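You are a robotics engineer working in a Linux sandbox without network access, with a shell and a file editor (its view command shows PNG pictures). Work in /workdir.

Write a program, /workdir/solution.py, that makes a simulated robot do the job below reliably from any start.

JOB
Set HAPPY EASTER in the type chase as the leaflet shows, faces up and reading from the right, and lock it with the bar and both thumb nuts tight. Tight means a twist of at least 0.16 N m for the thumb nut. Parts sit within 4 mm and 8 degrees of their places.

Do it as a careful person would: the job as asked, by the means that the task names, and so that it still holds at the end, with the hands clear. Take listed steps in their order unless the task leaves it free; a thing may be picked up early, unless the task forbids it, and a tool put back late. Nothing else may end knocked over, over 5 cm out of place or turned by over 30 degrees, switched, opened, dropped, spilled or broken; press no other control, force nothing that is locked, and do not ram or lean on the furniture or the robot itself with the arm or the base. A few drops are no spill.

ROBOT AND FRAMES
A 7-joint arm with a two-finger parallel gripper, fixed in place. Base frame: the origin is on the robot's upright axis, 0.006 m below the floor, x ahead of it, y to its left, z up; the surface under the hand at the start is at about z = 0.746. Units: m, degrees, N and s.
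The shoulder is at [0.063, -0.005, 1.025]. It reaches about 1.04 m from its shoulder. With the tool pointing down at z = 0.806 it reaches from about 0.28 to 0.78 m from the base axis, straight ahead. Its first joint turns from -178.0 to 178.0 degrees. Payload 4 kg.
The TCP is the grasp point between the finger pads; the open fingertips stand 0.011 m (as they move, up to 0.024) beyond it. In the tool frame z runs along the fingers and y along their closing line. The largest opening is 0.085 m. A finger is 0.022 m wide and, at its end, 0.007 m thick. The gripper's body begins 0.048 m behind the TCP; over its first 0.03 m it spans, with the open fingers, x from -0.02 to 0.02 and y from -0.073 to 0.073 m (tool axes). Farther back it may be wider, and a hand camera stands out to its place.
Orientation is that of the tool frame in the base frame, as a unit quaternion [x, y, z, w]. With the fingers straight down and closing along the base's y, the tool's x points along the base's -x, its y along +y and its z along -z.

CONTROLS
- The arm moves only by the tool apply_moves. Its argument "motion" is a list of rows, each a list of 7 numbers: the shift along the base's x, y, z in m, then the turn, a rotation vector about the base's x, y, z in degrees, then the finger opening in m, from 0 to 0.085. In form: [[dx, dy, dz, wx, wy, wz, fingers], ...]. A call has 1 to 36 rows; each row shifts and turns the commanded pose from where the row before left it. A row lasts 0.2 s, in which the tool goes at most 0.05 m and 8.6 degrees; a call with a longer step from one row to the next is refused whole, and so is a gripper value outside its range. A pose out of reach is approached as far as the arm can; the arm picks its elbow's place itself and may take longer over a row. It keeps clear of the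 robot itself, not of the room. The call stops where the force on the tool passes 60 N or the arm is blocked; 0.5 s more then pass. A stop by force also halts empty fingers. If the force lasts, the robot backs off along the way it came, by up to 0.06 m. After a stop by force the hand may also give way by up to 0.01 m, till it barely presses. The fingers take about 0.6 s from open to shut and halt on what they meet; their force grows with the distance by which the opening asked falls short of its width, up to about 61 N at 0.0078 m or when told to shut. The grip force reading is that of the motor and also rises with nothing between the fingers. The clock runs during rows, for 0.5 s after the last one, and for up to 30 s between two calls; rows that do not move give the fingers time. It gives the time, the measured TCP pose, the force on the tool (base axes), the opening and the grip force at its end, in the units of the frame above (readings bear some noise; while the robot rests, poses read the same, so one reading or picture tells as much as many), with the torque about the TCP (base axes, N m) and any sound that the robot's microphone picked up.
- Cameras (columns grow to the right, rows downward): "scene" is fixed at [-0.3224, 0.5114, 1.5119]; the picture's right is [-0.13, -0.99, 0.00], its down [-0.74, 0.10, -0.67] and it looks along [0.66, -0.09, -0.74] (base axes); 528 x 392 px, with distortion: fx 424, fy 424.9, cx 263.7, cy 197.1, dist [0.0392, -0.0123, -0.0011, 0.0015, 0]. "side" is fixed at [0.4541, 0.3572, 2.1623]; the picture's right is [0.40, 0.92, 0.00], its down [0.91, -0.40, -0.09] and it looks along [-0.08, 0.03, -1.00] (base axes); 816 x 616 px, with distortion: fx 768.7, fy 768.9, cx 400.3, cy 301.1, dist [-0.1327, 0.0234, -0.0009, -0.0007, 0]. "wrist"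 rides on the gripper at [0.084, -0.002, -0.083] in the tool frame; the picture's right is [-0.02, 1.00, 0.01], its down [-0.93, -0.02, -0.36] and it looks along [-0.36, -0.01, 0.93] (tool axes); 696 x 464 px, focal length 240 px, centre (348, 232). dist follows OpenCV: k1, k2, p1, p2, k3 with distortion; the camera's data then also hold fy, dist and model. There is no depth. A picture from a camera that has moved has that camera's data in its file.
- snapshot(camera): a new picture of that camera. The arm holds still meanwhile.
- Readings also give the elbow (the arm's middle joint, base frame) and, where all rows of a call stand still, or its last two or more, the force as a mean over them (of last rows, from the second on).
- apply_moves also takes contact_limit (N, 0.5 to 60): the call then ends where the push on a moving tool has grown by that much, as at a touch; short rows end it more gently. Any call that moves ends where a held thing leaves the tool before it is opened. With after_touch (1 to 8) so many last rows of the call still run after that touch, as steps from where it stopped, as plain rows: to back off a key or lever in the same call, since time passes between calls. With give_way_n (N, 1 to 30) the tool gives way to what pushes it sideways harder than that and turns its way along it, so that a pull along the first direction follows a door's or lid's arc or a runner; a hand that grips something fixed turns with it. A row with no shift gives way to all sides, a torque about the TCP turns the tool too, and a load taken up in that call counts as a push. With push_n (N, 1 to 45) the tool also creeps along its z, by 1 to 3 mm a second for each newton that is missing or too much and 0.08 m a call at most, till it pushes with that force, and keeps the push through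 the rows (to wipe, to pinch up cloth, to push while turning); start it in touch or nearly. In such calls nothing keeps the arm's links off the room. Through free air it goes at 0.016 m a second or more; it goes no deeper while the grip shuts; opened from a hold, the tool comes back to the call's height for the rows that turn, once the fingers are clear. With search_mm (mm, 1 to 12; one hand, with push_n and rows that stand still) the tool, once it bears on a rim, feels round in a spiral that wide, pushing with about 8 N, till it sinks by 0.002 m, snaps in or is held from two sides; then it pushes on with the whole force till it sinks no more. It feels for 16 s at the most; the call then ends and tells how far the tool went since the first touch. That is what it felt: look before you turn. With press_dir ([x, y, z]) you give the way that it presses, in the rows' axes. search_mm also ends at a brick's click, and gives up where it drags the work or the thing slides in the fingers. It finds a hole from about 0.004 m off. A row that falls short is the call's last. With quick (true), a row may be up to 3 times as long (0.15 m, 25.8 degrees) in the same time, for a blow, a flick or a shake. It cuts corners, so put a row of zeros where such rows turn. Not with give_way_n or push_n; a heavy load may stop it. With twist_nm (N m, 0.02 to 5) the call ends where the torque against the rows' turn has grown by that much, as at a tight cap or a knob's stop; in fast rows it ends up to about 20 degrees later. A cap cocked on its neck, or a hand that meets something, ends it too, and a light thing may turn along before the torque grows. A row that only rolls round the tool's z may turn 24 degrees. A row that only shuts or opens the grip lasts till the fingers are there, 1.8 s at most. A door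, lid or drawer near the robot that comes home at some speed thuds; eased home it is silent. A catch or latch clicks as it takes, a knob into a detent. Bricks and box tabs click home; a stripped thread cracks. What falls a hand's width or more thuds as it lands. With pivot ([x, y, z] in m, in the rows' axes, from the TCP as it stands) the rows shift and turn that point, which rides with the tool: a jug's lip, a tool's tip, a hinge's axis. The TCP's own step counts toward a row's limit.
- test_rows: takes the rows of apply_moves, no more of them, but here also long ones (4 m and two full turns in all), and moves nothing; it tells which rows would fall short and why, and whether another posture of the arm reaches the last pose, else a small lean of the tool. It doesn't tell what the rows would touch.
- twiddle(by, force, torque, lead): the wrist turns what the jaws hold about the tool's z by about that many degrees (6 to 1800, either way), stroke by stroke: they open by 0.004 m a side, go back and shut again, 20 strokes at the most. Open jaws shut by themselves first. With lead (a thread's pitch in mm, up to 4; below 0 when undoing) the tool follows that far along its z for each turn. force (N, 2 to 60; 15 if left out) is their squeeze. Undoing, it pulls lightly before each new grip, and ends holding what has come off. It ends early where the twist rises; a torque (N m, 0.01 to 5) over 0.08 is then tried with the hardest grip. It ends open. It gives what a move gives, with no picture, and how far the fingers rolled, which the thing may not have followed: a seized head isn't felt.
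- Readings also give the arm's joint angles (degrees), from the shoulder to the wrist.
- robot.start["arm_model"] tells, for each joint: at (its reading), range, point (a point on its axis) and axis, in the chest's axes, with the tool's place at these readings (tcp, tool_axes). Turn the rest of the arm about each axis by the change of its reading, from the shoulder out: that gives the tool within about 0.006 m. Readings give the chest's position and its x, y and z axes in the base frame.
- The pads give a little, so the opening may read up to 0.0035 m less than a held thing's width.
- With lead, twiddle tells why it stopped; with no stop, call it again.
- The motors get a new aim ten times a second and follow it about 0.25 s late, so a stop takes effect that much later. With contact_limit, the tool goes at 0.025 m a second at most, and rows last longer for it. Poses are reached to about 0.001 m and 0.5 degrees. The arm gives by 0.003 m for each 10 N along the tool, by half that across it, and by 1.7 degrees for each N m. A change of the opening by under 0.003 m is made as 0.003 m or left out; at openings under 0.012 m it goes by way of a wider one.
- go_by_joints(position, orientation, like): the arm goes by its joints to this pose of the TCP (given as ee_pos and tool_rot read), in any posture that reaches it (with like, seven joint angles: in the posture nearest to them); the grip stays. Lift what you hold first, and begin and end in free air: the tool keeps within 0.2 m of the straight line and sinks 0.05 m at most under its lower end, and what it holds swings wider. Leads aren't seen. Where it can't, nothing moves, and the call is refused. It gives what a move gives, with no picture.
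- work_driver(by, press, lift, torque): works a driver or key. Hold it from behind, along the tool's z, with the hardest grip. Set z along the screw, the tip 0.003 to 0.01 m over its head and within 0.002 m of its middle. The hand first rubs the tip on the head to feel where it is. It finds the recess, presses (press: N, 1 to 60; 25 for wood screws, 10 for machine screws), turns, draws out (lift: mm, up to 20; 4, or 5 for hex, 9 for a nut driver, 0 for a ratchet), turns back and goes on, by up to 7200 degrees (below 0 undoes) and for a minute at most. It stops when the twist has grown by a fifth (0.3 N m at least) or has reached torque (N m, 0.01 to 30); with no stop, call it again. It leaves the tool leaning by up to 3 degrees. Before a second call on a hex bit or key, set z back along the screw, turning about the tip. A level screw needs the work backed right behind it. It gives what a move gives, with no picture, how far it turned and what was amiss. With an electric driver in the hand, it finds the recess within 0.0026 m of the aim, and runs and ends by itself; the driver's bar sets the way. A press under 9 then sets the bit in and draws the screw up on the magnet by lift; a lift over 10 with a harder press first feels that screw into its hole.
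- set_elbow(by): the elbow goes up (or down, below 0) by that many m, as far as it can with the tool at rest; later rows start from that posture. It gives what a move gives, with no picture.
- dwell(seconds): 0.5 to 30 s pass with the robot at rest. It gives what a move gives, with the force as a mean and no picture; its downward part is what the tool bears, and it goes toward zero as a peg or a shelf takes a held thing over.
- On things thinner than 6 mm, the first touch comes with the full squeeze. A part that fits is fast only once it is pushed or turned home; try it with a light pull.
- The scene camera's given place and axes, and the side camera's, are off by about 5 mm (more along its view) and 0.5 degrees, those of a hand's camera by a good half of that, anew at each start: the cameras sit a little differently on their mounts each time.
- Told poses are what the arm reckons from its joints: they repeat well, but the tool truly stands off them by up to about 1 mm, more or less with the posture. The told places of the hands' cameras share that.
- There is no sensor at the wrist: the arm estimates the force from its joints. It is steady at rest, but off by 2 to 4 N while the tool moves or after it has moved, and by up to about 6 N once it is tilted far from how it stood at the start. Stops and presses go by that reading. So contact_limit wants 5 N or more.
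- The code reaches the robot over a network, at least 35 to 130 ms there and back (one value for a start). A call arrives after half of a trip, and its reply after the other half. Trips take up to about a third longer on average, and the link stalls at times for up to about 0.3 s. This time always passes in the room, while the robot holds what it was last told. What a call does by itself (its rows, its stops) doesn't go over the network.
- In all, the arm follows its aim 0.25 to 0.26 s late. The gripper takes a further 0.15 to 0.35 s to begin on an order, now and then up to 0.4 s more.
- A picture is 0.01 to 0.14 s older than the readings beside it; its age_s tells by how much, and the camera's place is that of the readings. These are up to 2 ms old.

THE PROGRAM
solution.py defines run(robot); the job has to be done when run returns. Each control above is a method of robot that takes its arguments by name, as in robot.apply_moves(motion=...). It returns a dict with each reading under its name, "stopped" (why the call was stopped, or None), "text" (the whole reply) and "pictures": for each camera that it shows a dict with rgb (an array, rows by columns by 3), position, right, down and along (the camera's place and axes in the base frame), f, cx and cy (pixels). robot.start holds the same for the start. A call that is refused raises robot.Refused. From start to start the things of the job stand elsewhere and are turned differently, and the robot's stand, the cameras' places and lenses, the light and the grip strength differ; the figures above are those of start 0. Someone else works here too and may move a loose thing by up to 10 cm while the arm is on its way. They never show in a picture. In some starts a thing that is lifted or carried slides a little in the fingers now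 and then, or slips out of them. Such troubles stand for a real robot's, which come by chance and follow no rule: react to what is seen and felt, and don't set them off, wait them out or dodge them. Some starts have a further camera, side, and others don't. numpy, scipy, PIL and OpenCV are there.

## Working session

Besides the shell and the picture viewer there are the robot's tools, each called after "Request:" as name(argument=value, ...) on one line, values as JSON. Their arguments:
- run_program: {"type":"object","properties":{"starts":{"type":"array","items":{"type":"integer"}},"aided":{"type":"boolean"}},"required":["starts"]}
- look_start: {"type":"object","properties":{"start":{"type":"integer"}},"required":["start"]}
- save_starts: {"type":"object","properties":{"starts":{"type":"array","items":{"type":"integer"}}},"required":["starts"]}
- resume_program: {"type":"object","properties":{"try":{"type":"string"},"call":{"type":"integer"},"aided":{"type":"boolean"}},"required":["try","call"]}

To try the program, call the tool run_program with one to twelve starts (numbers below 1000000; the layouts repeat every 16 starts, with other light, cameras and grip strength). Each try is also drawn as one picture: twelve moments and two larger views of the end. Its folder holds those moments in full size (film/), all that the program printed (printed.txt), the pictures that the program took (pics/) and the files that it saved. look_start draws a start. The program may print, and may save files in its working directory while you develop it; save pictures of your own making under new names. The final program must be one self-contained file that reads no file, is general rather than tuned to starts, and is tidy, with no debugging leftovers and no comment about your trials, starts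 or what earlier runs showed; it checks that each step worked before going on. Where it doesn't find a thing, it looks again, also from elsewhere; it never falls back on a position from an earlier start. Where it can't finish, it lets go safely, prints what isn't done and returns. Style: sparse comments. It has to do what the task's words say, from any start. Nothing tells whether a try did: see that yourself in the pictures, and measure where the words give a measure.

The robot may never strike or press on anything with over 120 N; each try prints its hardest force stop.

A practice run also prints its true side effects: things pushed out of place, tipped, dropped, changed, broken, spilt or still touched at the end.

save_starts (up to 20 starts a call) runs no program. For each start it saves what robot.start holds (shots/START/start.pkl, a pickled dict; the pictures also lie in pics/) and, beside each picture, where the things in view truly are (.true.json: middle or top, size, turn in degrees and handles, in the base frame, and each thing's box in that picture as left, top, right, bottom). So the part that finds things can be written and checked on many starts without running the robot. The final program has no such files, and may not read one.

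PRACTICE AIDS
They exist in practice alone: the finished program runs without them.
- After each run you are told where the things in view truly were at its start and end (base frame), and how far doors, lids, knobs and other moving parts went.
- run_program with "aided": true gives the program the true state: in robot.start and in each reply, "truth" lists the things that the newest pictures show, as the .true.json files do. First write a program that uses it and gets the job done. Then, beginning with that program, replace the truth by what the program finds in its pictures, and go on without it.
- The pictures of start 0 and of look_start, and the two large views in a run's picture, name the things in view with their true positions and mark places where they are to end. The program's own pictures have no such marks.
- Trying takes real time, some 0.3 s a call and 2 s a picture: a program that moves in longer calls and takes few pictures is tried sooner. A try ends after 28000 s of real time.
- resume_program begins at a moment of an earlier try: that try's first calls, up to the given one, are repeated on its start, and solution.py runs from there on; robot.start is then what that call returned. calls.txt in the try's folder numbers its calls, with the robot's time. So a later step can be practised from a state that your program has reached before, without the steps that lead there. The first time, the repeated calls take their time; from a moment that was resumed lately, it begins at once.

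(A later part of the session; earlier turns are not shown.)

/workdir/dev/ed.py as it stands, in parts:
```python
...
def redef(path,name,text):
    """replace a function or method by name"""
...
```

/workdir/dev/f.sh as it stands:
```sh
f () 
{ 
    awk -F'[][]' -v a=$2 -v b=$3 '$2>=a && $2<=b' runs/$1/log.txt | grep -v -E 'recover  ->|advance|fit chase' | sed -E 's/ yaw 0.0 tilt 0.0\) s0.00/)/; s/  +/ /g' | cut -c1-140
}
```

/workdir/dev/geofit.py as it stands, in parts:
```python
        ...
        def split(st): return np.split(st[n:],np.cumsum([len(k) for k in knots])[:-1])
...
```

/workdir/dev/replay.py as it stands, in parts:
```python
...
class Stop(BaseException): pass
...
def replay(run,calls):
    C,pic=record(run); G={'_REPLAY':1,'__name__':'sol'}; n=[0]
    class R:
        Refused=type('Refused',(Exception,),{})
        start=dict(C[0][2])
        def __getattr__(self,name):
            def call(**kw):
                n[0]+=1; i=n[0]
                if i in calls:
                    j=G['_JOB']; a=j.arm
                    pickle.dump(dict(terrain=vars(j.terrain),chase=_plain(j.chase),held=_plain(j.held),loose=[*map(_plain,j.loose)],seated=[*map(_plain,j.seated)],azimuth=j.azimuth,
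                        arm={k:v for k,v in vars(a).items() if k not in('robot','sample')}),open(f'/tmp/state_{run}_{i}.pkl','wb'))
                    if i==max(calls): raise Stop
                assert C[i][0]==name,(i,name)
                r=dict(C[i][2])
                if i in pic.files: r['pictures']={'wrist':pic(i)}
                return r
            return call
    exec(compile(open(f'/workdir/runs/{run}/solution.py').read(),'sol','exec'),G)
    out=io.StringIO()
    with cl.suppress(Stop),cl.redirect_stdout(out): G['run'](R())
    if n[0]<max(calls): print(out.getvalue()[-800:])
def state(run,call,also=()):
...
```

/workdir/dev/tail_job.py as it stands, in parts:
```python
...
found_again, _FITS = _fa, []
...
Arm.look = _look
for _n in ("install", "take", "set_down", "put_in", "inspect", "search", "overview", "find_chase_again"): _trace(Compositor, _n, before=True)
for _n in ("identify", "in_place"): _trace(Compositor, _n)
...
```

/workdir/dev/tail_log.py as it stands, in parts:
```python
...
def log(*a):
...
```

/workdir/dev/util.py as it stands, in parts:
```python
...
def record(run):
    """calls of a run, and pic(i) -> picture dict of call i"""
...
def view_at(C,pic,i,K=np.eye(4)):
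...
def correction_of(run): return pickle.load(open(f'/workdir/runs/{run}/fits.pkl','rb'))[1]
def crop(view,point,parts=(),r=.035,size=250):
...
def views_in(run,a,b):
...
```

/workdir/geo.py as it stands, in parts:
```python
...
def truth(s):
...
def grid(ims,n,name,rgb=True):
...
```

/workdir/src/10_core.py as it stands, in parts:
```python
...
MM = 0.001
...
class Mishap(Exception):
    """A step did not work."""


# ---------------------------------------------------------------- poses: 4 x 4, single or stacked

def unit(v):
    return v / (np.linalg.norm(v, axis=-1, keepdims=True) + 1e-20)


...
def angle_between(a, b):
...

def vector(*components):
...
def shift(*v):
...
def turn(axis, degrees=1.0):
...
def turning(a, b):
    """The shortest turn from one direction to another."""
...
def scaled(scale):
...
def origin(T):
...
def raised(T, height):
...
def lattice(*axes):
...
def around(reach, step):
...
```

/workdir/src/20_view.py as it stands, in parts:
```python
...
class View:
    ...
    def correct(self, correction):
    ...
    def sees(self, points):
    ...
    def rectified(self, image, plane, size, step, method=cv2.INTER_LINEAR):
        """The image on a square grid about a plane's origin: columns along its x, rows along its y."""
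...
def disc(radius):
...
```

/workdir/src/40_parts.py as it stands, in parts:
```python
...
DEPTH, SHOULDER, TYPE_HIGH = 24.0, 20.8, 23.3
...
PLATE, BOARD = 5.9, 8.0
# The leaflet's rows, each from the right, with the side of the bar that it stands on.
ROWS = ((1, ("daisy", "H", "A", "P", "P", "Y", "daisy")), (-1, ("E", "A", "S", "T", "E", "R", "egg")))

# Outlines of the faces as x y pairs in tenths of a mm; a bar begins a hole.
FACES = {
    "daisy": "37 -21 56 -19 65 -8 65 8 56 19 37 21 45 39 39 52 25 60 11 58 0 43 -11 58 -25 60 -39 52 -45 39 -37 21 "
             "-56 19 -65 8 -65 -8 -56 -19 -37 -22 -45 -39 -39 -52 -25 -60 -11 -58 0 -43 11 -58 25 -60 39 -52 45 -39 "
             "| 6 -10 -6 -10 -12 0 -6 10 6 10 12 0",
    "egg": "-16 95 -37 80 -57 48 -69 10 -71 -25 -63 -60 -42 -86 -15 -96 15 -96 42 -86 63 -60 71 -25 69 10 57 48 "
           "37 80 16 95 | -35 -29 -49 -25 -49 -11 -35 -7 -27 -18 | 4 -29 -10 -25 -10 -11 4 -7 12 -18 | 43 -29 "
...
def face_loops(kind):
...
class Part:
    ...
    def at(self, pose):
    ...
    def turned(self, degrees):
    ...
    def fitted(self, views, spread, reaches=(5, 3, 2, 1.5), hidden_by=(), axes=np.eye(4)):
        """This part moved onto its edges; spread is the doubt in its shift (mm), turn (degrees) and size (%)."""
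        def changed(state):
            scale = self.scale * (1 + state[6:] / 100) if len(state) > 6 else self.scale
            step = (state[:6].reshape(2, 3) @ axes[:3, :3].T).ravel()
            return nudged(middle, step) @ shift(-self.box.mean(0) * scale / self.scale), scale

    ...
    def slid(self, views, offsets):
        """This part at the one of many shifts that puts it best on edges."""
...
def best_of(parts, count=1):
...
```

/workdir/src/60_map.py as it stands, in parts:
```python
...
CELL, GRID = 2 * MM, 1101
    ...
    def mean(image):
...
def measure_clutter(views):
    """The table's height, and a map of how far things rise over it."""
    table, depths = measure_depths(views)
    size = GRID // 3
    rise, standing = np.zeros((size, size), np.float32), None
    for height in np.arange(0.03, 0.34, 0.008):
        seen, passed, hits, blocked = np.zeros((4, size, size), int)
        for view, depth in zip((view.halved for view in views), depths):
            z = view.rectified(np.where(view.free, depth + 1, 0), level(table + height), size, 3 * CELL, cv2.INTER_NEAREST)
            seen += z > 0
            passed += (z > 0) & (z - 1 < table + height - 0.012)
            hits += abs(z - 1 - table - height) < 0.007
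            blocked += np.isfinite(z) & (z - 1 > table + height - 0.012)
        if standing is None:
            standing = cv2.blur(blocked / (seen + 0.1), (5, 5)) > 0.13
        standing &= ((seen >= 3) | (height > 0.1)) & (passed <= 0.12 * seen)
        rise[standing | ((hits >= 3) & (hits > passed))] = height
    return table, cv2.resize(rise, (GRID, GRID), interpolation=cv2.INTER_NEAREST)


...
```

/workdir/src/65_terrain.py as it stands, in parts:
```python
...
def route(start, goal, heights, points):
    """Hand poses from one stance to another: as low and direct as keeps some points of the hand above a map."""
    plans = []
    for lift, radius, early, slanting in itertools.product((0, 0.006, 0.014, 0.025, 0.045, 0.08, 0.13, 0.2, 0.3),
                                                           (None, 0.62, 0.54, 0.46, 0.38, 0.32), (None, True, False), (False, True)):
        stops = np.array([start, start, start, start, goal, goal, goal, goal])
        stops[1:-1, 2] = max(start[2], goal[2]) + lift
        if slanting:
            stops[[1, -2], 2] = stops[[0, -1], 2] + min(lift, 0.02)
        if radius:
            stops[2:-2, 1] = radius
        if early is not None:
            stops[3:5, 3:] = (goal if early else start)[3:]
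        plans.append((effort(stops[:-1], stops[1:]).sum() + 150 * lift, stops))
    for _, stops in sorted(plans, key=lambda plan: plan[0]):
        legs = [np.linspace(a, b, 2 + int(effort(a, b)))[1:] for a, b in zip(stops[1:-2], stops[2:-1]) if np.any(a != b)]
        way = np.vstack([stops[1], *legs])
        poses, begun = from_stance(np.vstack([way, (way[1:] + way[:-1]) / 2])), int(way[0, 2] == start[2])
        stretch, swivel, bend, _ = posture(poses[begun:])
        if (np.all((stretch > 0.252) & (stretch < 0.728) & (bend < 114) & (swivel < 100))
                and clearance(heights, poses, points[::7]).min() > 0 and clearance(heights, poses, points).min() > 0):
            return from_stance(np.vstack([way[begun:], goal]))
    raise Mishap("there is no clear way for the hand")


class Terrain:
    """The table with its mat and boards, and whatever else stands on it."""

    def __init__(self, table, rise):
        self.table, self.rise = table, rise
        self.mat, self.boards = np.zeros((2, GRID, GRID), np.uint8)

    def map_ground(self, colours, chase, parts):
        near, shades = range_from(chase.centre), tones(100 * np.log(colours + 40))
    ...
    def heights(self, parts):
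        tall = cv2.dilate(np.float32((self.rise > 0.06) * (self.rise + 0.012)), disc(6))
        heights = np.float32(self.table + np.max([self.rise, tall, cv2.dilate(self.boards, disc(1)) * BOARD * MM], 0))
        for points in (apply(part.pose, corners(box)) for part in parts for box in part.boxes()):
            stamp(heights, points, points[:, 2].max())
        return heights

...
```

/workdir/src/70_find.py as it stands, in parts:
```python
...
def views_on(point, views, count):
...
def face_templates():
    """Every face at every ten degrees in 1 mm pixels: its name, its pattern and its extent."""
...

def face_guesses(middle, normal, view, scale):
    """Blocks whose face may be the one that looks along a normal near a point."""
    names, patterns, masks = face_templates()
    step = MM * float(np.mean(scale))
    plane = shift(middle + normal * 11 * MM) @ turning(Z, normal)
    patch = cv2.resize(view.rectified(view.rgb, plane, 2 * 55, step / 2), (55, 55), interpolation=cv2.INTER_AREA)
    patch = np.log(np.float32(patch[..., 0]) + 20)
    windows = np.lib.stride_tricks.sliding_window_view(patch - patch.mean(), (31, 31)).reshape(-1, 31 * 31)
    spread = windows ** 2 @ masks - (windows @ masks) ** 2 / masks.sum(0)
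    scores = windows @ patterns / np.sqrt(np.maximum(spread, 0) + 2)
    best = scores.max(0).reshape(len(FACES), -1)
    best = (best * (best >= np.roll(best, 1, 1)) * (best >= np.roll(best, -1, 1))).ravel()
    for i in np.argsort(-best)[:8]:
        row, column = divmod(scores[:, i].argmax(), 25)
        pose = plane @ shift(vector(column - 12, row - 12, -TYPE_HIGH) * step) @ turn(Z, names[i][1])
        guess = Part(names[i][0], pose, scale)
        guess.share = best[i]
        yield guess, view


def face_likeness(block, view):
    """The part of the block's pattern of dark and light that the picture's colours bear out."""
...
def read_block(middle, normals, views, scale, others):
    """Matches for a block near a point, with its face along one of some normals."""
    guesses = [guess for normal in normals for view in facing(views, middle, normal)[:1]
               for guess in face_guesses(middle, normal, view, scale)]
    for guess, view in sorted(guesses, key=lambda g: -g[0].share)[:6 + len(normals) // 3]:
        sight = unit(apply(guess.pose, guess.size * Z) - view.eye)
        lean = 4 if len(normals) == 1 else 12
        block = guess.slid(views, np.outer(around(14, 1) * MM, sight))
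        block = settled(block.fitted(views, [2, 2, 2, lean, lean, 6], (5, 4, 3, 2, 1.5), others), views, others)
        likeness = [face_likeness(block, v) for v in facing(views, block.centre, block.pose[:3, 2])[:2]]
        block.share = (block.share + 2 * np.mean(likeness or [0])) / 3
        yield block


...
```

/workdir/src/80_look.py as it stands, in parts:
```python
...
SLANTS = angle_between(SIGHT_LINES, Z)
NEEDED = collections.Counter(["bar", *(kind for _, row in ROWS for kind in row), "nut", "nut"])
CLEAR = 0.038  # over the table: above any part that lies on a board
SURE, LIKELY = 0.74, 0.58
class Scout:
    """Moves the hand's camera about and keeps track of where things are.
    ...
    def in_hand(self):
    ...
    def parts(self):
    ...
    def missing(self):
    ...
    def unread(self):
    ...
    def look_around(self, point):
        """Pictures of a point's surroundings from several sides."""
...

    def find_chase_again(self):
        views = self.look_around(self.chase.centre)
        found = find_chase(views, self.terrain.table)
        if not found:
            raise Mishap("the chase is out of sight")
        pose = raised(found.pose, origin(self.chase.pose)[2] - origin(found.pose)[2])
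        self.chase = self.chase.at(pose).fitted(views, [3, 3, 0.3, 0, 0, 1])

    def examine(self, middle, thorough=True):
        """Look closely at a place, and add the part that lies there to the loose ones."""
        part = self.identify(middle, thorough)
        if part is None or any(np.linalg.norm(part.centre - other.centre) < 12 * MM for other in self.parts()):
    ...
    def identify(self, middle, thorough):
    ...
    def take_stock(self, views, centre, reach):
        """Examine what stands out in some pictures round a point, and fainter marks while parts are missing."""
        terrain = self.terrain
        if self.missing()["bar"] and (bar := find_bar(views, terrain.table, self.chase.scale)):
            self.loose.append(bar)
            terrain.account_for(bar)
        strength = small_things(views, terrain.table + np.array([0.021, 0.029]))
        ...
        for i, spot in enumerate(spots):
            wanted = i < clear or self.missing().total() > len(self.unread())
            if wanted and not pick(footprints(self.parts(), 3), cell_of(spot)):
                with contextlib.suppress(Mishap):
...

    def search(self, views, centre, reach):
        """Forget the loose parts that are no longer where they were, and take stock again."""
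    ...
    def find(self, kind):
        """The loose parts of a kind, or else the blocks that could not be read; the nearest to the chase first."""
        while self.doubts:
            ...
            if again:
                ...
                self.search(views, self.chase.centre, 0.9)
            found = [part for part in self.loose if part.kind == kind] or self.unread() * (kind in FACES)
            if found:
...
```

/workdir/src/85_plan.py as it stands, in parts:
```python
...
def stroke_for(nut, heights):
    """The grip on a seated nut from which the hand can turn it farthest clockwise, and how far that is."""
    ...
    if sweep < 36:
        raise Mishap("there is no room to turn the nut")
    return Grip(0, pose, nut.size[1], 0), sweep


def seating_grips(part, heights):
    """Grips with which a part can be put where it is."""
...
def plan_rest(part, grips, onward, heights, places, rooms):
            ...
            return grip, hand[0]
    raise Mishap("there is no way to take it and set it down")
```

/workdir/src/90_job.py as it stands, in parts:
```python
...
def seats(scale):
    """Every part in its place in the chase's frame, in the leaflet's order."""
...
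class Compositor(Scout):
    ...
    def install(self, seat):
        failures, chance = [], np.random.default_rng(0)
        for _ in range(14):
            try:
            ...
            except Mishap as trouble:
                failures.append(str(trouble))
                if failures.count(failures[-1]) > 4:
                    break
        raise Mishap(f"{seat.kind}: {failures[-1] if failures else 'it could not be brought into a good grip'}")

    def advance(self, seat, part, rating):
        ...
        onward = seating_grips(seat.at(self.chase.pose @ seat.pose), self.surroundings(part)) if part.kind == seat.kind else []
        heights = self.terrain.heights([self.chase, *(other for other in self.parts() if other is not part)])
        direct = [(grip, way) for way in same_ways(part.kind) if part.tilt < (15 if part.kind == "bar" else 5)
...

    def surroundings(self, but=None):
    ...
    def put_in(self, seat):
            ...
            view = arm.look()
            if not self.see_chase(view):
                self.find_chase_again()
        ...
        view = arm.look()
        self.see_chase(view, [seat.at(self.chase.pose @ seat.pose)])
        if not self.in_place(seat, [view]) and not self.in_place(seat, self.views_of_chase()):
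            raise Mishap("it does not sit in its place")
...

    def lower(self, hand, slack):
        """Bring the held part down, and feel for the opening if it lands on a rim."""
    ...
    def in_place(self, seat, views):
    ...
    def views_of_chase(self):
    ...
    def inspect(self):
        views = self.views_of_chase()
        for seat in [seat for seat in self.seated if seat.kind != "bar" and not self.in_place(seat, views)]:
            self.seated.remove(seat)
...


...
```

```bash
cd /workdir && cat > /tmp/e.py <<'EOF'
import sys; sys.path.insert(0,'/workdir')
from dev.ed import *
sub('60','''            standing = cv2.blur(blocked / (seen + 0.1), (5, 5)) > 0.13
        standing &= ((seen >= 3) | (height > 0.1)) & (passed <= 0.12 * seen)''','''            standing = (seen >= 3) & (cv2.blur(blocked / (seen + 0.1), (5, 5)) > 0.13)
        standing &= passed <= 0.12 * seen''')
sub('10','''    """A step did not work."""
''','''    """A step did not work."""


class NoRoom(Mishap):
    """The hand would come too near to something."""
''')
sub('65','raise Mishap("there is no clear way for the hand")','raise NoRoom("there is no clear way for the hand")',
'self.table, self.rise = table, rise','self.table, self.rise, self.berth = table, rise, BERTH',
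'''(self.rise + 0.012)), disc(6))''','''(self.rise + self.berth * CELL)), disc(self.berth))''',
'''class Terrain:''','''BERTH = 6  # cells kept free round tall things


class Terrain:''')
sub('85','raise Mishap("there is no room to turn the nut")','raise NoRoom("there is no room to turn the nut")',
'raise Mishap("there is no way to take it and set it down")','raise NoRoom("there is no way to take it and set it down")')
EOF
python3 /tmp/e.py && cat > /tmp/t.py <<'EOF'
import sys; sys.path.insert(0,'/workdir')
from dev.replay import *
run='019_start104'
j=state(run,470)
C,pic=record(run); V=[view_at(C,pic,i) for i in sorted(pic.files)[2:24]]
t0=time.time(); table,rise=measure_clutter(V); print(time.time()-t0,table,j.terrain.table)
K=correction_of(run)
for v in V: v.correct(K)
table2,rise2=measure_clutter(V); print(table2)
ims=[cm(V,table2+.01,j.chase.centre,110)]
for r in (rise,rise2):
  j.terrain.rise=r
  for b in (6,4,2,0):
    j.terrain.berth=b
    H=j.surroundings()
    out=[]
    for s in seats(j.chase.scale):
        try: out.append(len(seating_grips(s.at(j.chase.pose@s.pose),H)) if s.kind!='nut' else stroke_for(s.at(j.chase.pose@s.pose),H)[1])
        except Mishap: out.append(-1)
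    print(b,out)
  ims.append(hm(j,H,j.chase.centre,110))
grid(ims,3,'v/a.jpg')
EOF
python3 /tmp/t.py
```

```text
12.524872779846191 0.7570000000000001 0.7473445318513612
0.7520000000000001
6 [375, 12, 12, 12, 12, 12, 12, 12, 12, 12, 12, 10, 2, 0, 0, 312, 108]
4 [381, 12, 12, 12, 12, 12, 12, 12, 12, 12, 12, 12, 12, 12, 10, 312, 120]
2 [381, 12, 12, 12, 12, 12, 12, 12, 12, 12, 12, 12, 12, 12, 12, 312, 132]
0 [381, 12, 12, 12, 12, 12, 12, 12, 12, 12, 12, 12, 12, 12, 12, 312, 312]
6 [375, 12, 12, 12, 12, 12, 12, 12, 12, 12, 12, 12, 12, 8, 8, 312, 108]
4 [381, 12, 12, 12, 12, 12, 12, 12, 12, 12, 12, 12, 12, 12, 12, 312, 120]
2 [387, 12, 12, 12, 12, 12, 12, 12, 12, 12, 12, 12, 12, 12, 12, 312, 144]
0 [391, 12, 12, 12, 12, 12, 12, 12, 12, 12, 12, 12, 12, 12, 12, 312, 312]
```

View /workdir/v/a.jpg

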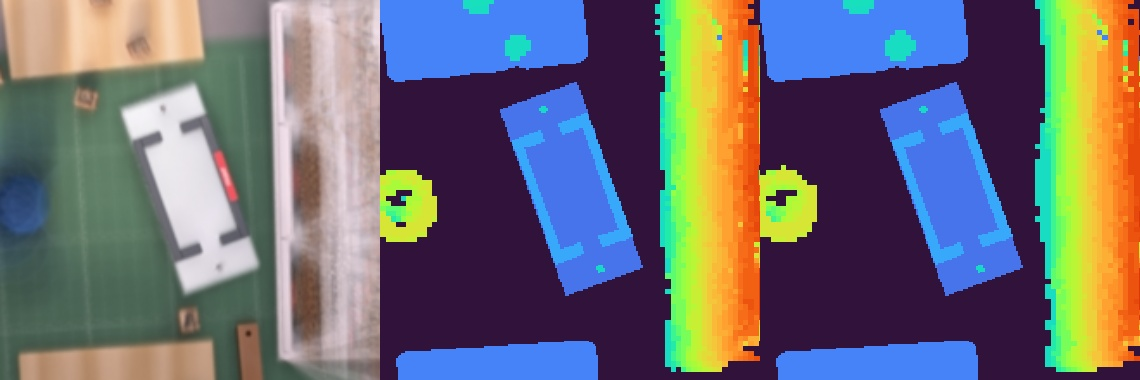

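```bash
cd /workdir && cat > /tmp/e.py <<'EOF'
import sys; sys.path.insert(0,'/workdir')
from dev.ed import *
sub('90','''        failures, chance = [], np.random.default_rng(0)
''','''        failures, chance, self.terrain.berth = [], np.random.default_rng(0), BERTH
''','''                failures.append(str(trouble))
''','''                failures.append(str(trouble))
                if isinstance(trouble, NoRoom):
                    self.terrain.berth = max(self.terrain.berth - 2, 0)
''','''        heights = self.terrain.heights([self.chase, *(other''','''        if part.kind == seat.kind and not onward:
            raise NoRoom("there is no room to put it in")
        heights = self.terrain.heights([self.chase, *(other''')
EOF
python3 /tmp/e.py; grep -h -E 'identify' runs/019_start10[35]/log.txt runs/019_start96/log.txt | grep -v -E 's0\.[89]' ; grep -E 'identify.*-> [BN]\(' runs/01[89]*/log.txt | cut -c1-150; python3 - <<'EOF'
import sys; sys.path.insert(0,'/workdir')
from dev.util import *
for s in (7,9,0): print(s,[ (t['name'],np.round(t['size'],4).tolist()) for t in truth(s) if 'chase' in t['name'] or 'spare' in t['name'].lower() or t['name'].split()[-1] in 'bnBN'])
print([t['name'] for t in truth(7)])
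EOF
```

```text
[107]   identify [402 408 745] True -> block(402.3 408.0 762.4 yaw -162.9 tilt 180.0) s0.64 
[307]   identify [402 408 745] True -> block(401.7 408.2 761.4 yaw -74.4 tilt 180.0) s0.75 
[442]   identify [502 -18 745] False -> None 
[572]   identify [521 169 746] True -> block(521.8 169.1 755.8 yaw -80.3 tilt 180.0) s0.78 
[103]   identify [268 890 755] True -> None 
[119]   identify [114 556 755] True -> block(114.2 557.8 767.3 yaw -141.0 tilt 180.0) s0.75 
[129]   identify [ 48 522 755] True -> None 
[139]   identify [680 228 755] False -> T(675.4 225.4 749.4 yaw 106.5 tilt 90.0) s0.78 
[415]   identify [411 522 753] True -> A(420.0 519.8 752.0 yaw -122.3 tilt 90.2) s0.64 
[431]   identify [296 640 755] False -> None 
[435]   identify [390 722 755] False -> None 
[487]   identify [924 284 755] True -> None 
[493]   identify [270 890 755] True -> None 
[87]   identify [692 344 761] True -> block(694.6 346.4 747.1 yaw 22.5 tilt 0.0) s0.68 
[105]   identify [152 600 761] True -> B(154.2 600.1 755.8 yaw -32.5 tilt 0.0) s0.79 
runs/018_start18/log.txt:[91]   identify [498 234 751] True -> N(499.0 235.9 743.6 yaw -94.4 tilt 0.0) s0.86 
runs/018_start18/log.txt:[690]   identify [438 296 751] True -> B(439.7 296.9 742.3 yaw -90.3 tilt 0.0) s0.76 
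runs/018_start21/log.txt:[95]   identify [532 302 749] True -> N(534.0 303.7 742.4 yaw -81.2 tilt 0.0) s0.81 
runs/018_start21/log.txt:[107]   identify [458 356 749] True -> B(458.2 356.7 742.0 yaw -78.2 tilt 0.0) s0.81 
runs/018_start21/log.txt:[161]   identify [620 150 745] True -> N(608.9 150.0 744.7 yaw 141.0 tilt 90.0) s0.81 
runs/018_start21/log.txt:[197]   identify [620 149 745] True -> N(617.7 160.9 744.7 yaw 162.2 tilt 90.0) s0.83 
runs/019_start103/log.txt:[91]   identify [486 362 745] True -> N(485.6 362.9 738.8 yaw -76.8 tilt 0.0) s0.90 
runs/019_start104/log.txt:[95]   identify [462 242 762] True -> N(460.8 239.6 756.3 yaw -82.9 tilt 0.0) s0.85 
runs/019_start105/log.txt:[97]   identify [204 548 755] True -> N(203.8 549.7 748.1 yaw -55.5 tilt 0.0) s0.91 
runs/019_start96/log.txt:[101]   identify [242 620 761] True -> N(244.0 618.8 755.3 yaw -36.6 tilt 0.0) s0.80 
runs/019_start96/log.txt:[105]   identify [152 600 761] True -> B(154.2 600.1 755.8 yaw -32.5 tilt 0.0) s0.79 
7 [('type chase', [0.221, 0.092, 0.026])]
9 [('type chase', [0.239, 0.099, 0.028])]
0 [('type chase', [0.238, 0.099, 0.028])]
['type chase', 'daisy ornament block', 'letter h block', 'letter a block', 'letter p block', 'letter p block', 'letter y block', 'daisy ornament block', 'letter e block', 'letter a block', 'letter s block', 'letter t block', 'letter e block', 'letter r block', 'egg ornament block', 'lock bar']
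```

```bash
cd /workdir && cat > dev/ident.py <<'EOF'
"""python3 -m dev.ident RUN call... : redo an identify on the recorded views"""
from dev.replay import *
import re
def cases(run):
    L=open(f'/workdir/runs/{run}/log.txt').read().split('\n'); prev=0; out={}
    for l in L:
        m=re.match(r'\[(\d+)\]\s+identify \[(.*?)\] (\w+) -> (.*)',l)
        if m: out[int(m[1])]=(prev,np.array(m[2].split(),float)*MM,m[3]=='True',m[4])
        m=re.match(r'\[(\d+)\]',l)
        if m and '!!' not in l: prev=int(m[1])
    cal=[l for l in L if 'calibrate' in l and 'True' in l][0]
    z=float(re.search(r'chase\(\S+ \S+ (\S+)',cal)[1]); sc=float(re.findall(r'[\d.]+',cal)[-1])
    return out,(z-PLATE)*MM,sc
def redo(run,call,cs=None):
    cs,table,sc=cs or cases(run); prev,mid,th,was=cs[call]
    V=views_in(run,prev-8,call); new=[v for v in V if v.call>prev]
    j=Scout(None,0); j.terrain=Terrain(table,None); j.chase=Part('chase',np.eye(4),sc); j.views=[v for v in V if v.call<=prev and v.opening>.07]
    def look_at(*a,**k):
        if not new: raise Mishap('no more')
        j.views.append(new.pop(0)); return j.views[-1]
    j.look_at=look_at
    try: p=j.identify(mid,th)
    except Mishap: p=None
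    return p,mid,views_on(mid,j.views+new,6),was,sc,table
if __name__=='__main__':
    ims=[]; run=None
    for a in sys.argv[1:]:
        if 'start' in a: run=a; continue
        p,mid,V,was,sc,table=redo(run,int(a))
        print(a,'was',was,'now',p and (p.kind,np.round(origin(p.pose)/MM,1),round(float(p.tilt)),round(float(p.share),2),np.round(p.scale/sc,3)),'table',round(table/MM,1))
        ims+=[crop(v,p.centre if p else mid,[p] if p else [],.022,190) for v in V]+[np.zeros((190,190,3),np.uint8)]*(6-len(V))
    grid(ims,6,'v/a.jpg')
EOF
python3 -m dev.ident 019_start103 107 572 019_start105 119 129 415 019_start96 87
```

```text
107 was block(402.3 408.0 762.4 yaw -162.9 tilt 180.0) s0.64  now ('block', array([403.6, 408.4, 761.7]), 180, 0.8, array([0.966, 1.313, 1.2  ])) table 729.9
572 was block(521.8 169.1 755.8 yaw -80.3 tilt 180.0) s0.78  now ('block', array([521.8, 169.1, 755.8]), 180, 0.78, array([0.971, 1.17 , 1.285])) table 729.9
119 was block(114.2 557.8 767.3 yaw -141.0 tilt 180.0) s0.75  now ('block', array([114.2, 557.8, 747.9]), 0, 0.78, array([1.059, 0.81 , 0.935])) table 739.7
129 was A(6.3 558.6 739.6 yaw -24.8 tilt 0.0) s0.91  now None table 739.7
415 was A(420.0 519.8 752.0 yaw -122.3 tilt 90.2) s0.64  now ('A', array([420. , 519.8, 752. ]), 90, 0.65, np.float64(1.0)) table 739.7
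87 was daisy(650.7 426.9 746.9 yaw 137.1 tilt 0.0) s0.94  now ('daisy', array([650.7, 426.9, 746.9]), 0, 0.94, np.float64(1.0)) table 746.3
```

View /workdir/v/a.jpg

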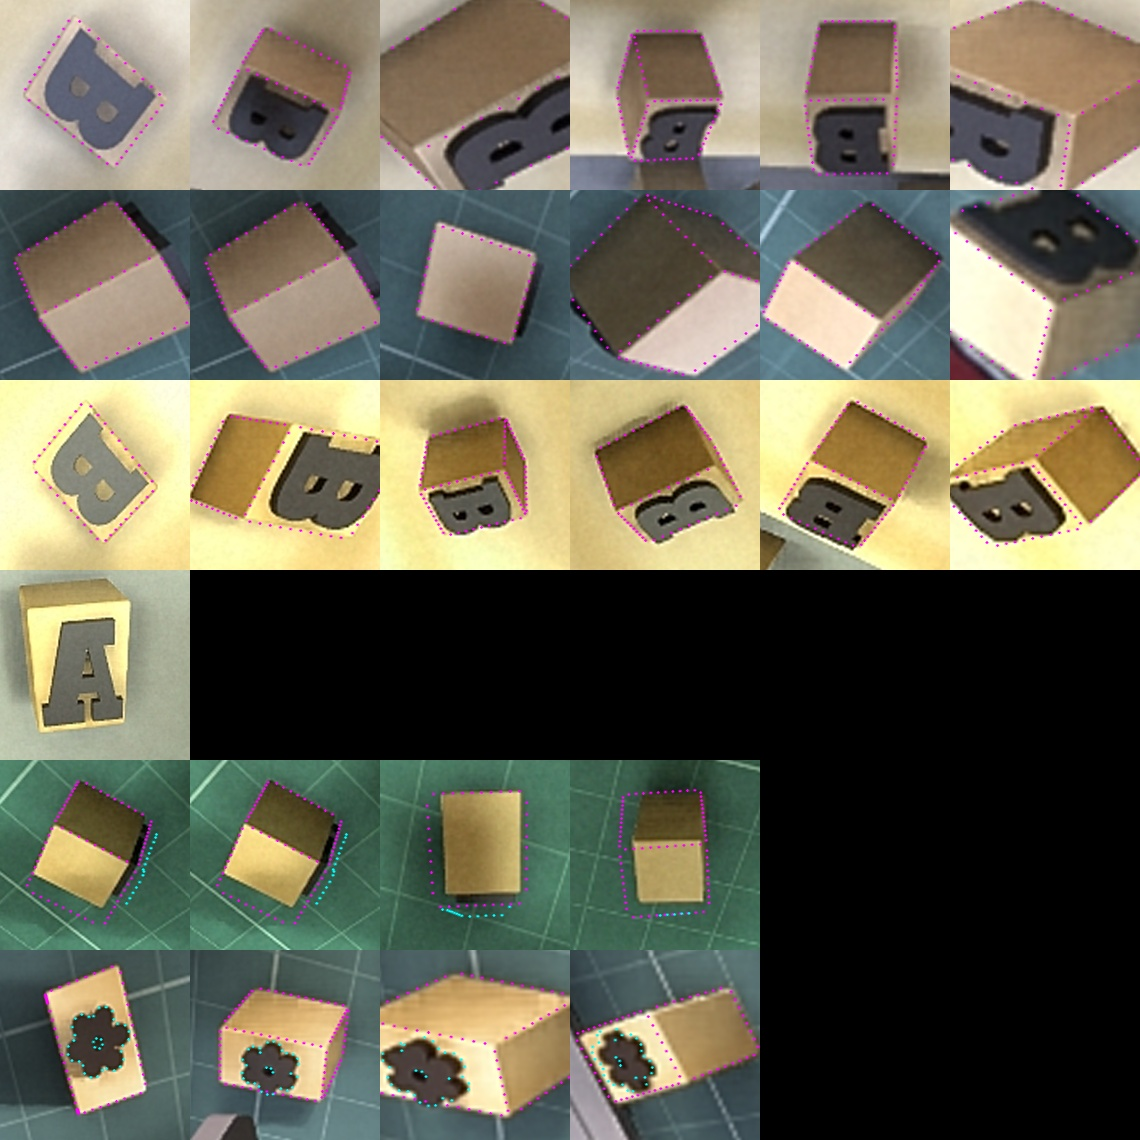

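```bash
cd /workdir && python3 - <<'EOF'
import sys; sys.path.insert(0,'/workdir')
from dev.ed import *
sub('dev/ident.py',"out[int(m[1])]=(prev","out[int(m[1])+sum(int(k)==int(m[1]) for k in out)/10]=(prev","redo(run,int(a))","redo(run,float(a))")
EOF
cat > /tmp/t.py <<'EOF'
import sys; sys.path.insert(0,'/workdir')
from dev.ident import *
ims=[]
for run,c in (('019_start103',107),('019_start105',119),('019_start96',105),('018_start21',107),('018_start18',690),('019_start96',101),('018_start21',95),('019_start105',97)):
    cs,table,sc=cases(run); prev,mid,th,was=cs[c]
    V=views_on(mid,views_in(run,prev-4,c),6); V=sorted(V,key=lambda v:angle_between(v.eye-mid,Z))[:4]
    G=[g for g,v in face_guesses(mid,Z,V[0],sc)]
    print(run,[(g.kind,round(float(g.share),2)) for g in G])
    g=[g for g in G if g.kind in 'BN'][0]
    sight=unit(g.centre-V[0].eye)
    b=g.slid(V,np.outer(around(14,1)*MM,sight))
    f=b.fitted(V,[2,2,2,0,0,6,5,5,5],(6,5,4,3,2,1.5,1.5))
    print('  ',f.kind,f.scale,f.scale/sc,round(f.share,2),[round(face_likeness(f,v),2) for v in V],(origin(f.pose)[2]-table)/MM)
    pl=f.pose@scaled(f.scale)@shift(0,0,TYPE_HIGH*MM)
    im=V[0].rectified(V[0].rgb,pl,290,.1*MM,cv2.INTER_CUBIC).copy()
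    cv2.polylines(im,[np.int32(l*10+145) for l in face_loops(f.kind)],True,(0,255,255))
    ims.append(im[::-1])
grid(ims,4,'v/a.jpg')
EOF
python3 /tmp/t.py
```

```text
019_start103 [('egg', 0.72), ('egg', 0.71), ('egg', 0.69), ('P', 0.68), ('A', 0.68), ('H', 0.67), ('H', 0.67), ('S', 0.65)]Traceback (most recent call last):
  File "/tmp/t.py", line 9, in <module>
    g=[g for g in G if g.kind in 'BN'][0]
      ~~~~~~~~~~~~~~~~~~~~~~~~~~~~~~~~^^^
IndexError: list index out of range
```

View /workdir/v/a.jpg

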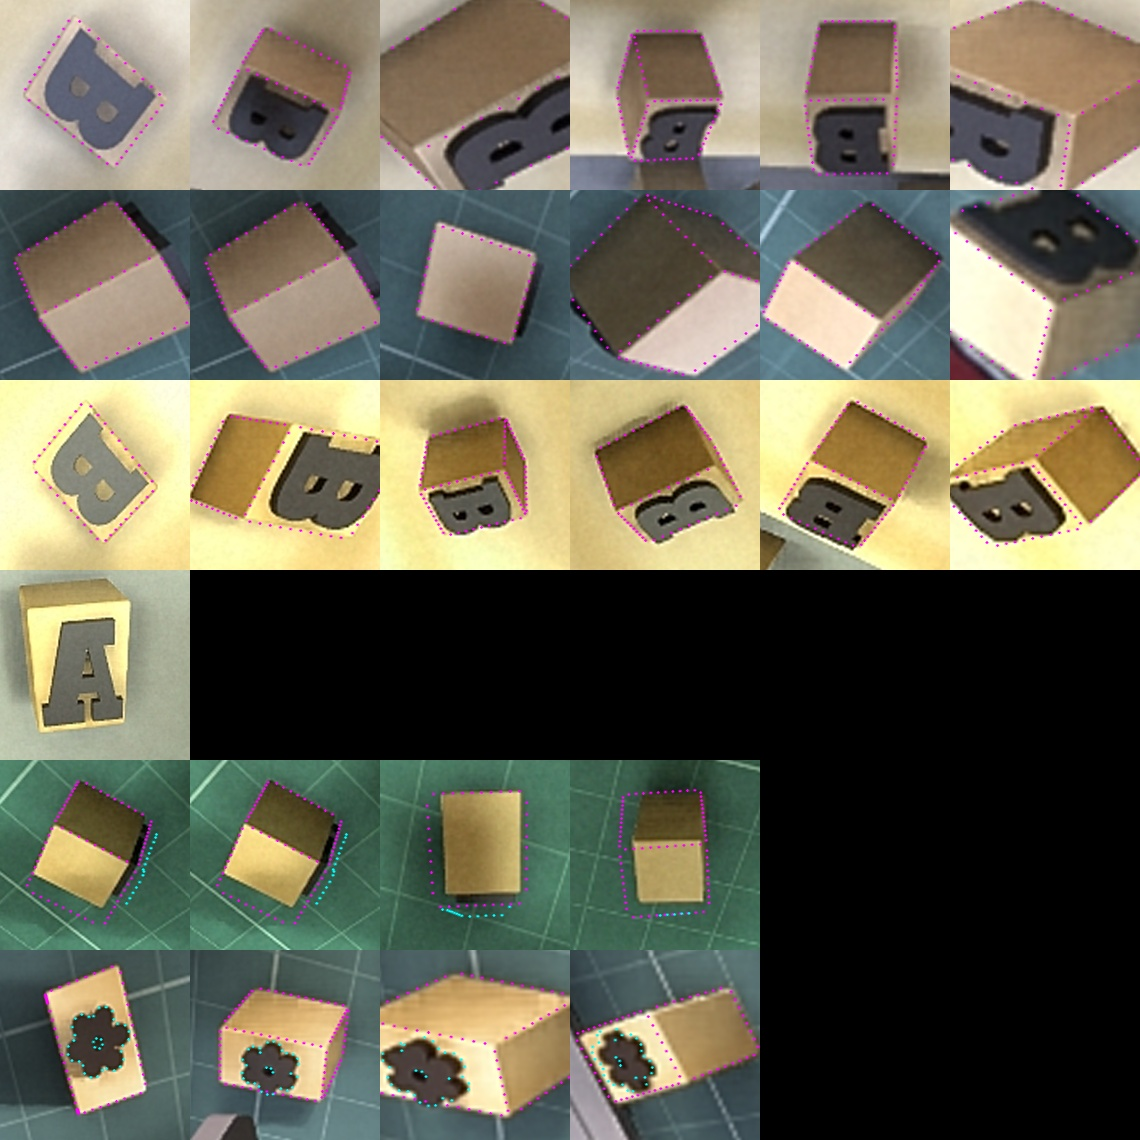

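```bash
cd /workdir && python3 - <<'EOF'
import sys; sys.path.insert(0,'/workdir')
from dev.ed import *
redef('70','face_guesses','''
def face_guesses(middle, normal, view, scale):
    """Blocks whose face may be the one that looks along a normal near a point."""
    names, patterns, masks = face_templates()
    plane, steps = shift(middle + normal * 11 * MM) @ turning(Z, normal), np.array([0.96, 1.04, 1.12]) * scale * MM
    patches = [cv2.resize(view.rectified(view.rgb, plane, 2 * 55, step / 2), (55, 55), interpolation=cv2.INTER_AREA) for step in steps]
    patches = np.log(np.float32(patches)[..., 0] + 20)
    windows = np.lib.stride_tricks.sliding_window_view(patches - patches.mean(), (1, 31, 31)).reshape(-1, 31 * 31)
    spread = windows ** 2 @ masks - (windows @ masks) ** 2 / masks.sum(0)
    scores = windows @ patterns / np.sqrt(np.maximum(spread, 0) + 2)
    best = scores.max(0).reshape(len(FACES), -1)
    best = (best * (best >= np.roll(best, 1, 1)) * (best >= np.roll(best, -1, 1))).ravel()
    for i in np.argsort(-best)[:8]:
        zoom, row, column = np.unravel_index(scores[:, i].argmax(), (len(steps), 25, 25))
        pose = plane @ shift(vector(column - 12, row - 12, 0) * steps[zoom] - TYPE_HIGH * MM * scale * Z) @ turn(Z, names[i][1])
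        guess = Part(names[i][0], pose, scale)
        guess.share = best[i]
        yield guess, view
''')
sub('70','''        lean = 4 if len(normals) == 1 else 12
''','''        lean, resize = 4 if len(normals) == 1 else 12, 5 * (guess.kind not in NEEDED)
''','[2, 2, 2, lean, lean, 6], (5, 4','[2, 2, 2, lean, lean, 6, resize], (5, 4')
sub('80','''NEEDED = collections.Counter(["bar", *(kind for _, row in ROWS for kind in row), "nut", "nut"])
''','')
sub('40','''"R", "egg")))
''','''"R", "egg")))
NEEDED = collections.Counter(["bar", *(kind for _, row in ROWS for kind in row), "nut", "nut"])
''')
EOF
python3 /tmp/t.py
```

```text
019_start103 [('B', 0.86), ('R', 0.82), ('H', 0.78), ('H', 0.78), ('R', 0.78), ('A', 0.77), ('E', 0.76), ('B', 0.75)]
   B [1.0465 1.0644 1.052 ] [1.0932 1.1119 1.099 ] 0.84 [np.float64(0.95), np.float64(0.89), np.float64(0.96), np.float64(0.96)] 9.395288356406239
019_start105 [('B', 0.9), ('R', 0.81), ('S', 0.8), ('S', 0.79), ('A', 0.79), ('egg', 0.77), ('B', 0.77), ('R', 0.76)]
   B [0.9212 0.9313 0.9273] [0.8949 0.9047 0.9008] 0.75 [np.float64(0.96), np.float64(0.92), np.float64(0.9), np.float64(0.82)] 8.244672503979311
019_start96 [('B', 0.88), ('S', 0.79), ('S', 0.79), ('egg', 0.79), ('egg', 0.79), ('egg', 0.79), ('egg', 0.78), ('A', 0.78)]
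   B [1.033  1.0507 1.053 ] [1.0042 1.0213 1.0236] 0.81 [np.float64(0.86), np.float64(0.84)] 9.07999420232164
018_start21 [('B', 0.89), ('R', 0.81), ('S', 0.78), ('S', 0.78), ('A', 0.77), ('H', 0.77), ('H', 0.77), ('R', 0.76)]
   B [0.9691 0.9799 0.9603] [1.0127 1.024  1.0035] 0.86 [np.float64(0.94)] 3.9197258767462717
018_start18 [('B', 0.89), ('R', 0.82), ('S', 0.79), ('egg', 0.78), ('egg', 0.78), ('E', 0.78), ('S', 0.77), ('egg', 0.77)]
   B [0.9756 0.9668 0.9435] [0.9701 0.9614 0.9381] 0.85 [np.float64(0.93), np.float64(0.88)] 8.521353508562312
019_start96 [('N', 0.79), ('N', 0.78), ('R', 0.77), ('H', 0.75), ('H', 0.75), ('B', 0.75), ('egg', 0.74), ('egg', 0.74)]
   N [1.0251 1.0151 1.0263] [0.9965 0.9867 0.9977] 0.79 [np.float64(0.79), np.float64(0.69)] 9.0129537893312
018_start21 [('N', 0.81), ('N', 0.8), ('R', 0.72), ('H', 0.72), ('H', 0.72), ('S', 0.68), ('S', 0.68), ('B', 0.67)]
   N [0.9438 0.9327 0.9184] [0.9863 0.9746 0.9597] 0.82 [np.float64(0.93), np.float64(0.89), np.float64(0.88)] 8.971843577677662
019_start105 [('N', 0.8), ('N', 0.79), ('H', 0.75), ('H', 0.75), ('R', 0.73), ('B', 0.68), ('A', 0.68), ('R', 0.68)]
   N [1.026  1.0175 1.0254] [0.9966 0.9884 0.9961] 0.88 [np.float64(0.94), np.float64(0.9), np.float64(0.89)] 8.286864956966621
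```

View /workdir/v/a.jpg

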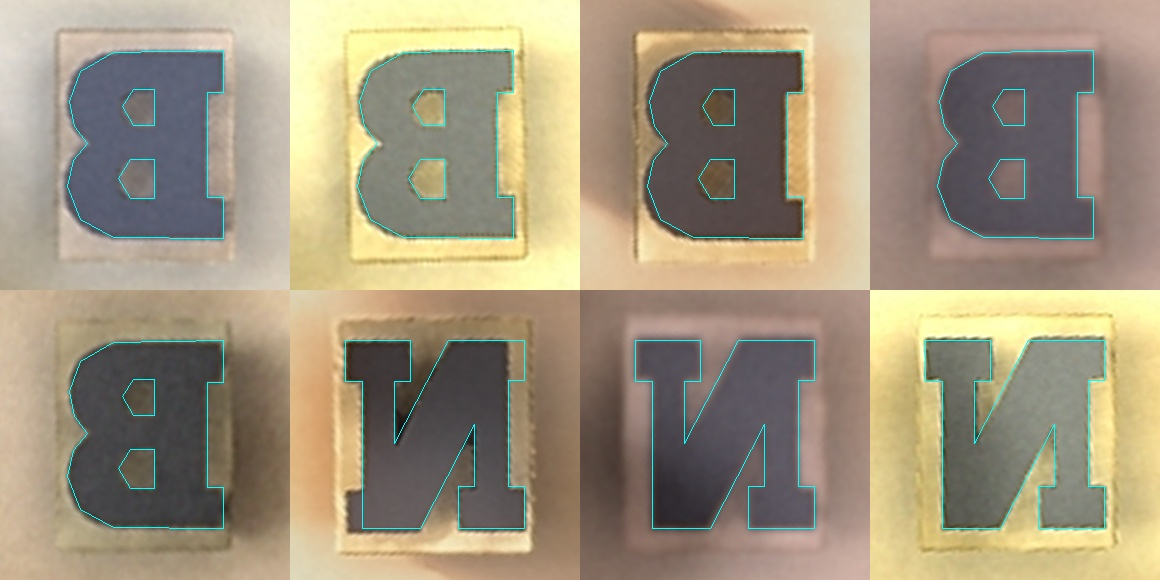

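```bash
cd /workdir && python3 - <<'EOF'
import sys; sys.path.insert(0,'/workdir')
from dev.ed import *
sub('40','(1 + state[6:] / 100)','(1 + state[6:].squeeze() / 100)')
sub('dev/ident.py','views_on(mid,j.views+new,6)','[v for v in j.views+new if v.sees(mid)][-6:]')
EOF
. dev/f.sh; f 019_start105 395 450; python3 -m dev.ident 019_start103 572 019_start105 129 415 019_start96 87 018_start21 161 197
```

```text
[396] fit block ok s0.87 [-0.7 -0.3 0. -0. 0. -0.2]
[400] held block s0.59 [-1.1 -0. -0.1 0. -0.3 -0. ] w16.9
[400] set_down [ 57 625 766 -77 12 -55] t=730
[402] held block s0.59 [ 0.5 0. 0. 0. 0.1 -0. ] w16.9
[415] identify [411 522 753] True -> A(420.0 519.8 752.0 yaw -122.3 tilt 90.2) s0.64 
[415] take A(420.0 519.8 752.0 yaw -122.3 tilt 90.2) s0.64 grip(c19 w21 r14 lean52) t=757
[417] fit A NO s0.33 0.32 [ 0.7 0.8 -0. -0.3 0.1 0.4]
[417] !! take A(420.0 519.8 752.0 yaw -122.3 tilt 90.2) s0.64 grip(c19 w21 r14 lean52) it is not where it was
[427] search [410 526 755] 0.22 t=785
[431] identify [296 640 755] False -> None 
[435] identify [390 722 755] False -> None 
[435] take_stock [410 526 755] 0.22 -> None ({'egg': 1}, ['N'])
[435] overview t=800
[437] go_by_joints [] None [0.4, 1.0, -0.4] 
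572 was block(521.8 169.1 755.8 yaw -80.3 tilt 180.0) s0.78  now ('B', array([532.6, 171.2, 743.3]), 90, 0.85, np.float64(1.108)) table 729.9
129 was None  now None table 739.7
415 was A(420.0 519.8 752.0 yaw -122.3 tilt 90.2) s0.64  now ('B', array([419. , 518.2, 750.8]), 90, 0.87, np.float64(0.897)) table 739.7
87 was block(694.6 346.4 747.1 yaw 22.5 tilt 0.0) s0.68  now ('block', array([694.6, 346.4, 747.1]), 0, 0.68, array([1.05 , 0.994, 1.179])) table 746.3
161 was N(608.9 150.0 744.7 yaw 141.0 tilt 90.0) s0.81  now ('R', array([608.9, 150. , 745. ]), 90, 0.77, np.float64(1.0)) table 734.3
197 was N(617.7 160.9 744.7 yaw 162.2 tilt 90.0) s0.83  now ('R', array([617.7, 160.9, 745. ]), 90, 0.82, np.float64(1.0)) table 734.3
```

View /workdir/v/a.jpg

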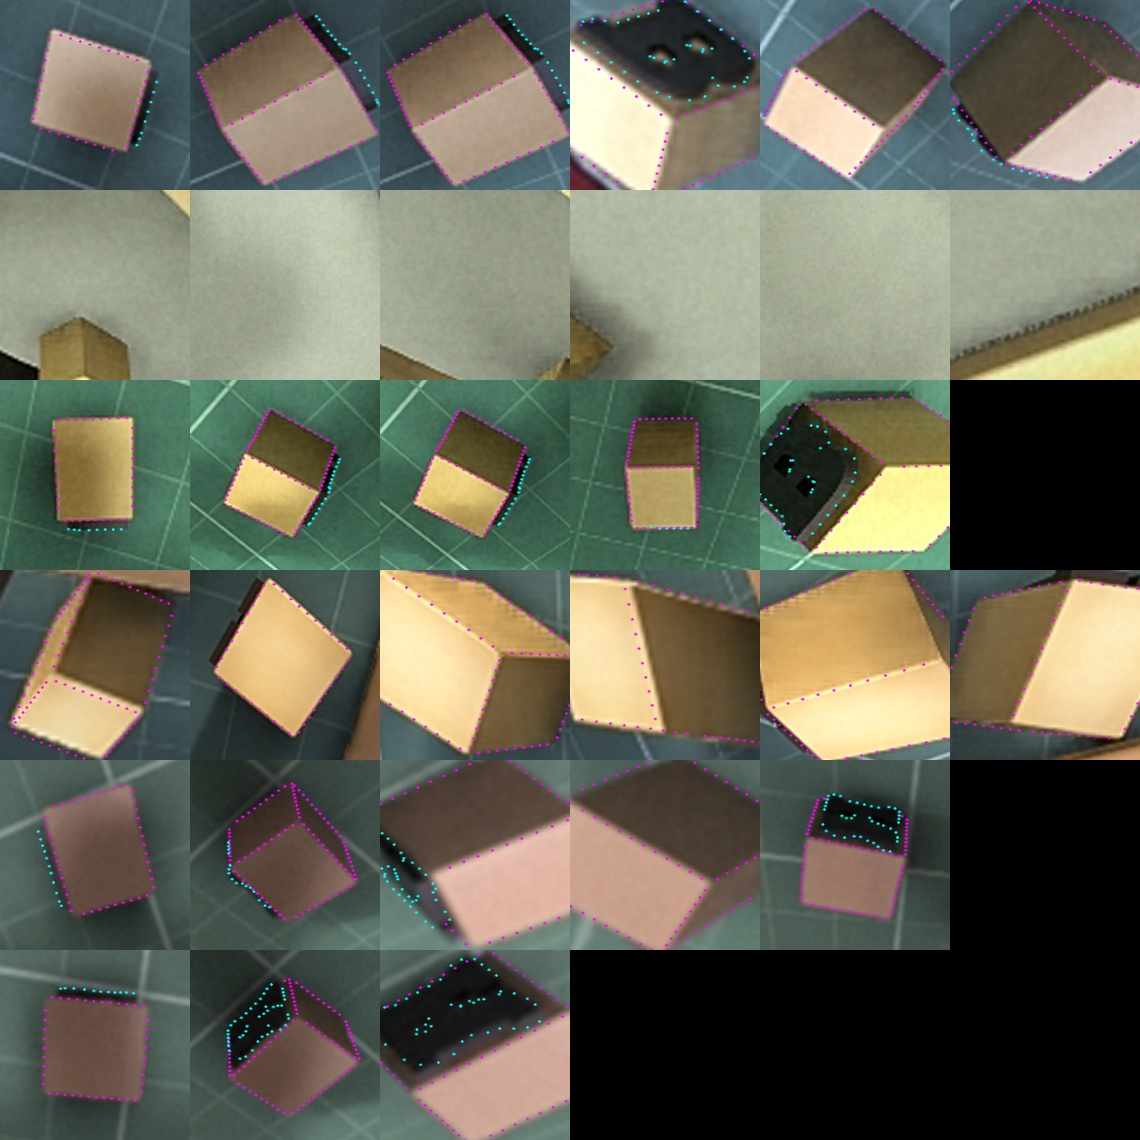

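```bash
cd /workdir && python3 - <<'EOF'
import sys; sys.path.insert(0,'/workdir')
from dev.ed import *
sub('80','''            wanted = i < clear or self.missing().total() > len(self.unread())
            if wanted and not''','''            if (i < clear or self.missing()) and not''',
'''or self.unread() * (kind in FACES)''','''or self.unread() * (again and kind in FACES)''',
'''"""The loose parts of a kind, or else the blocks that could not be read; the nearest to the chase first."""''',
'''"""The loose parts of a kind or, if a new search finds none, the blocks that could not be read."""''')
redef('80','see_chase','''
    def see_chase(self, views, others=()):
        """Follow the chase; returns whether the pictures show it."""
        seen = found_again(self.chase, views, [3, 3, 0.3, 0, 0, 1], [*self.parts(), *self.in_hand(), *others])
        if seen:
            self.chase = seen.at(raised(seen.pose, 0.3 * (self.terrain.table + PLATE * MM - origin(seen.pose)[2])))
        return seen is not None
''')
redef('80','find_chase_again','''
    def find_chase_again(self):
        """Look for the chase all round its last place; returns the pictures."""
        views = self.look_around(self.chase.centre)
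        offsets, small = lattice(around(114, 3), around(114, 3), [0]) * MM, [view.halved for view in views[::2]]
        last, self.chase = self.chase, best_of(self.chase.turned(yaw).slid(small, offsets) for yaw in around(45, 3))[0]
        if not self.see_chase(views):
            self.chase = last
            raise Mishap("the chase is out of sight")
        return views
''')
sub('90','self.see_chase(view):','self.see_chase([view]):','self.see_chase(view, [seat','self.see_chase([view], [seat',
'self.in_place(seat, self.views_of_chase())','self.in_place(seat, self.find_chase_again())','''        views = self.views_of_chase()
''','''        views = self.find_chase_again()
''')
redef('90','views_of_chase','')
EOF
grep -n -E 'find_chase_again|out of sight' runs/01[89]*/log.txt | cut -c1-100 | head -30; cat dev/fit.py | head -12
```

```text
runs/018_start18/log.txt:257:[356] find_chase_again  t=587
runs/018_start18/log.txt:555:[620] find_chase_again  t=1064
runs/018_start21/log.txt:326:[461] find_chase_again  t=768
runs/018_start21/log.txt:375:[495] find_chase_again  t=820
runs/018_start21/log.txt:771:[846] find_chase_again  t=1428
runs/019_start104/log.txt:43:[147] find_chase_again  t=263
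runs/019_start105/log.txt:38:[153] find_chase_again  t=290
runs/019_start105/log.txt:279:[511] find_chase_again  t=929
runs/019_start105/log.txt:346:[901] find_chase_again  t=1608
runs/019_start96/log.txt:275:[409] find_chase_again  t=707
runs/019_start96/log.txt:276:[419] !! find_chase_again  the chase is out of sight
"""python3 -m dev.fit RUN call[:index] ... : redo recorded fits and draw them"""
from dev.util import *
def fits_of(run):
    C,pic=record(run); F,K=pickle.load(open(f'/workdir/runs/{run}/fits.pkl','rb'))
    for call,parts,vc,spread,axes in F:
        yield call,[Part(*p) for p in parts],(lambda vc=vc:[view_at(C,pic,i,K) for i in vc]),spread,axes
if __name__=='__main__':
    ims=[]
    for a in sys.argv[1:]:
        if 'start' in a: F=list(fits_of(a)); continue
        c,k=(a+':0').split(':')[:2]
        call,parts,views,spread,axes=[f for f in F if f[0]==int(c)][int(k)]; V=views(); p=parts[0]
```

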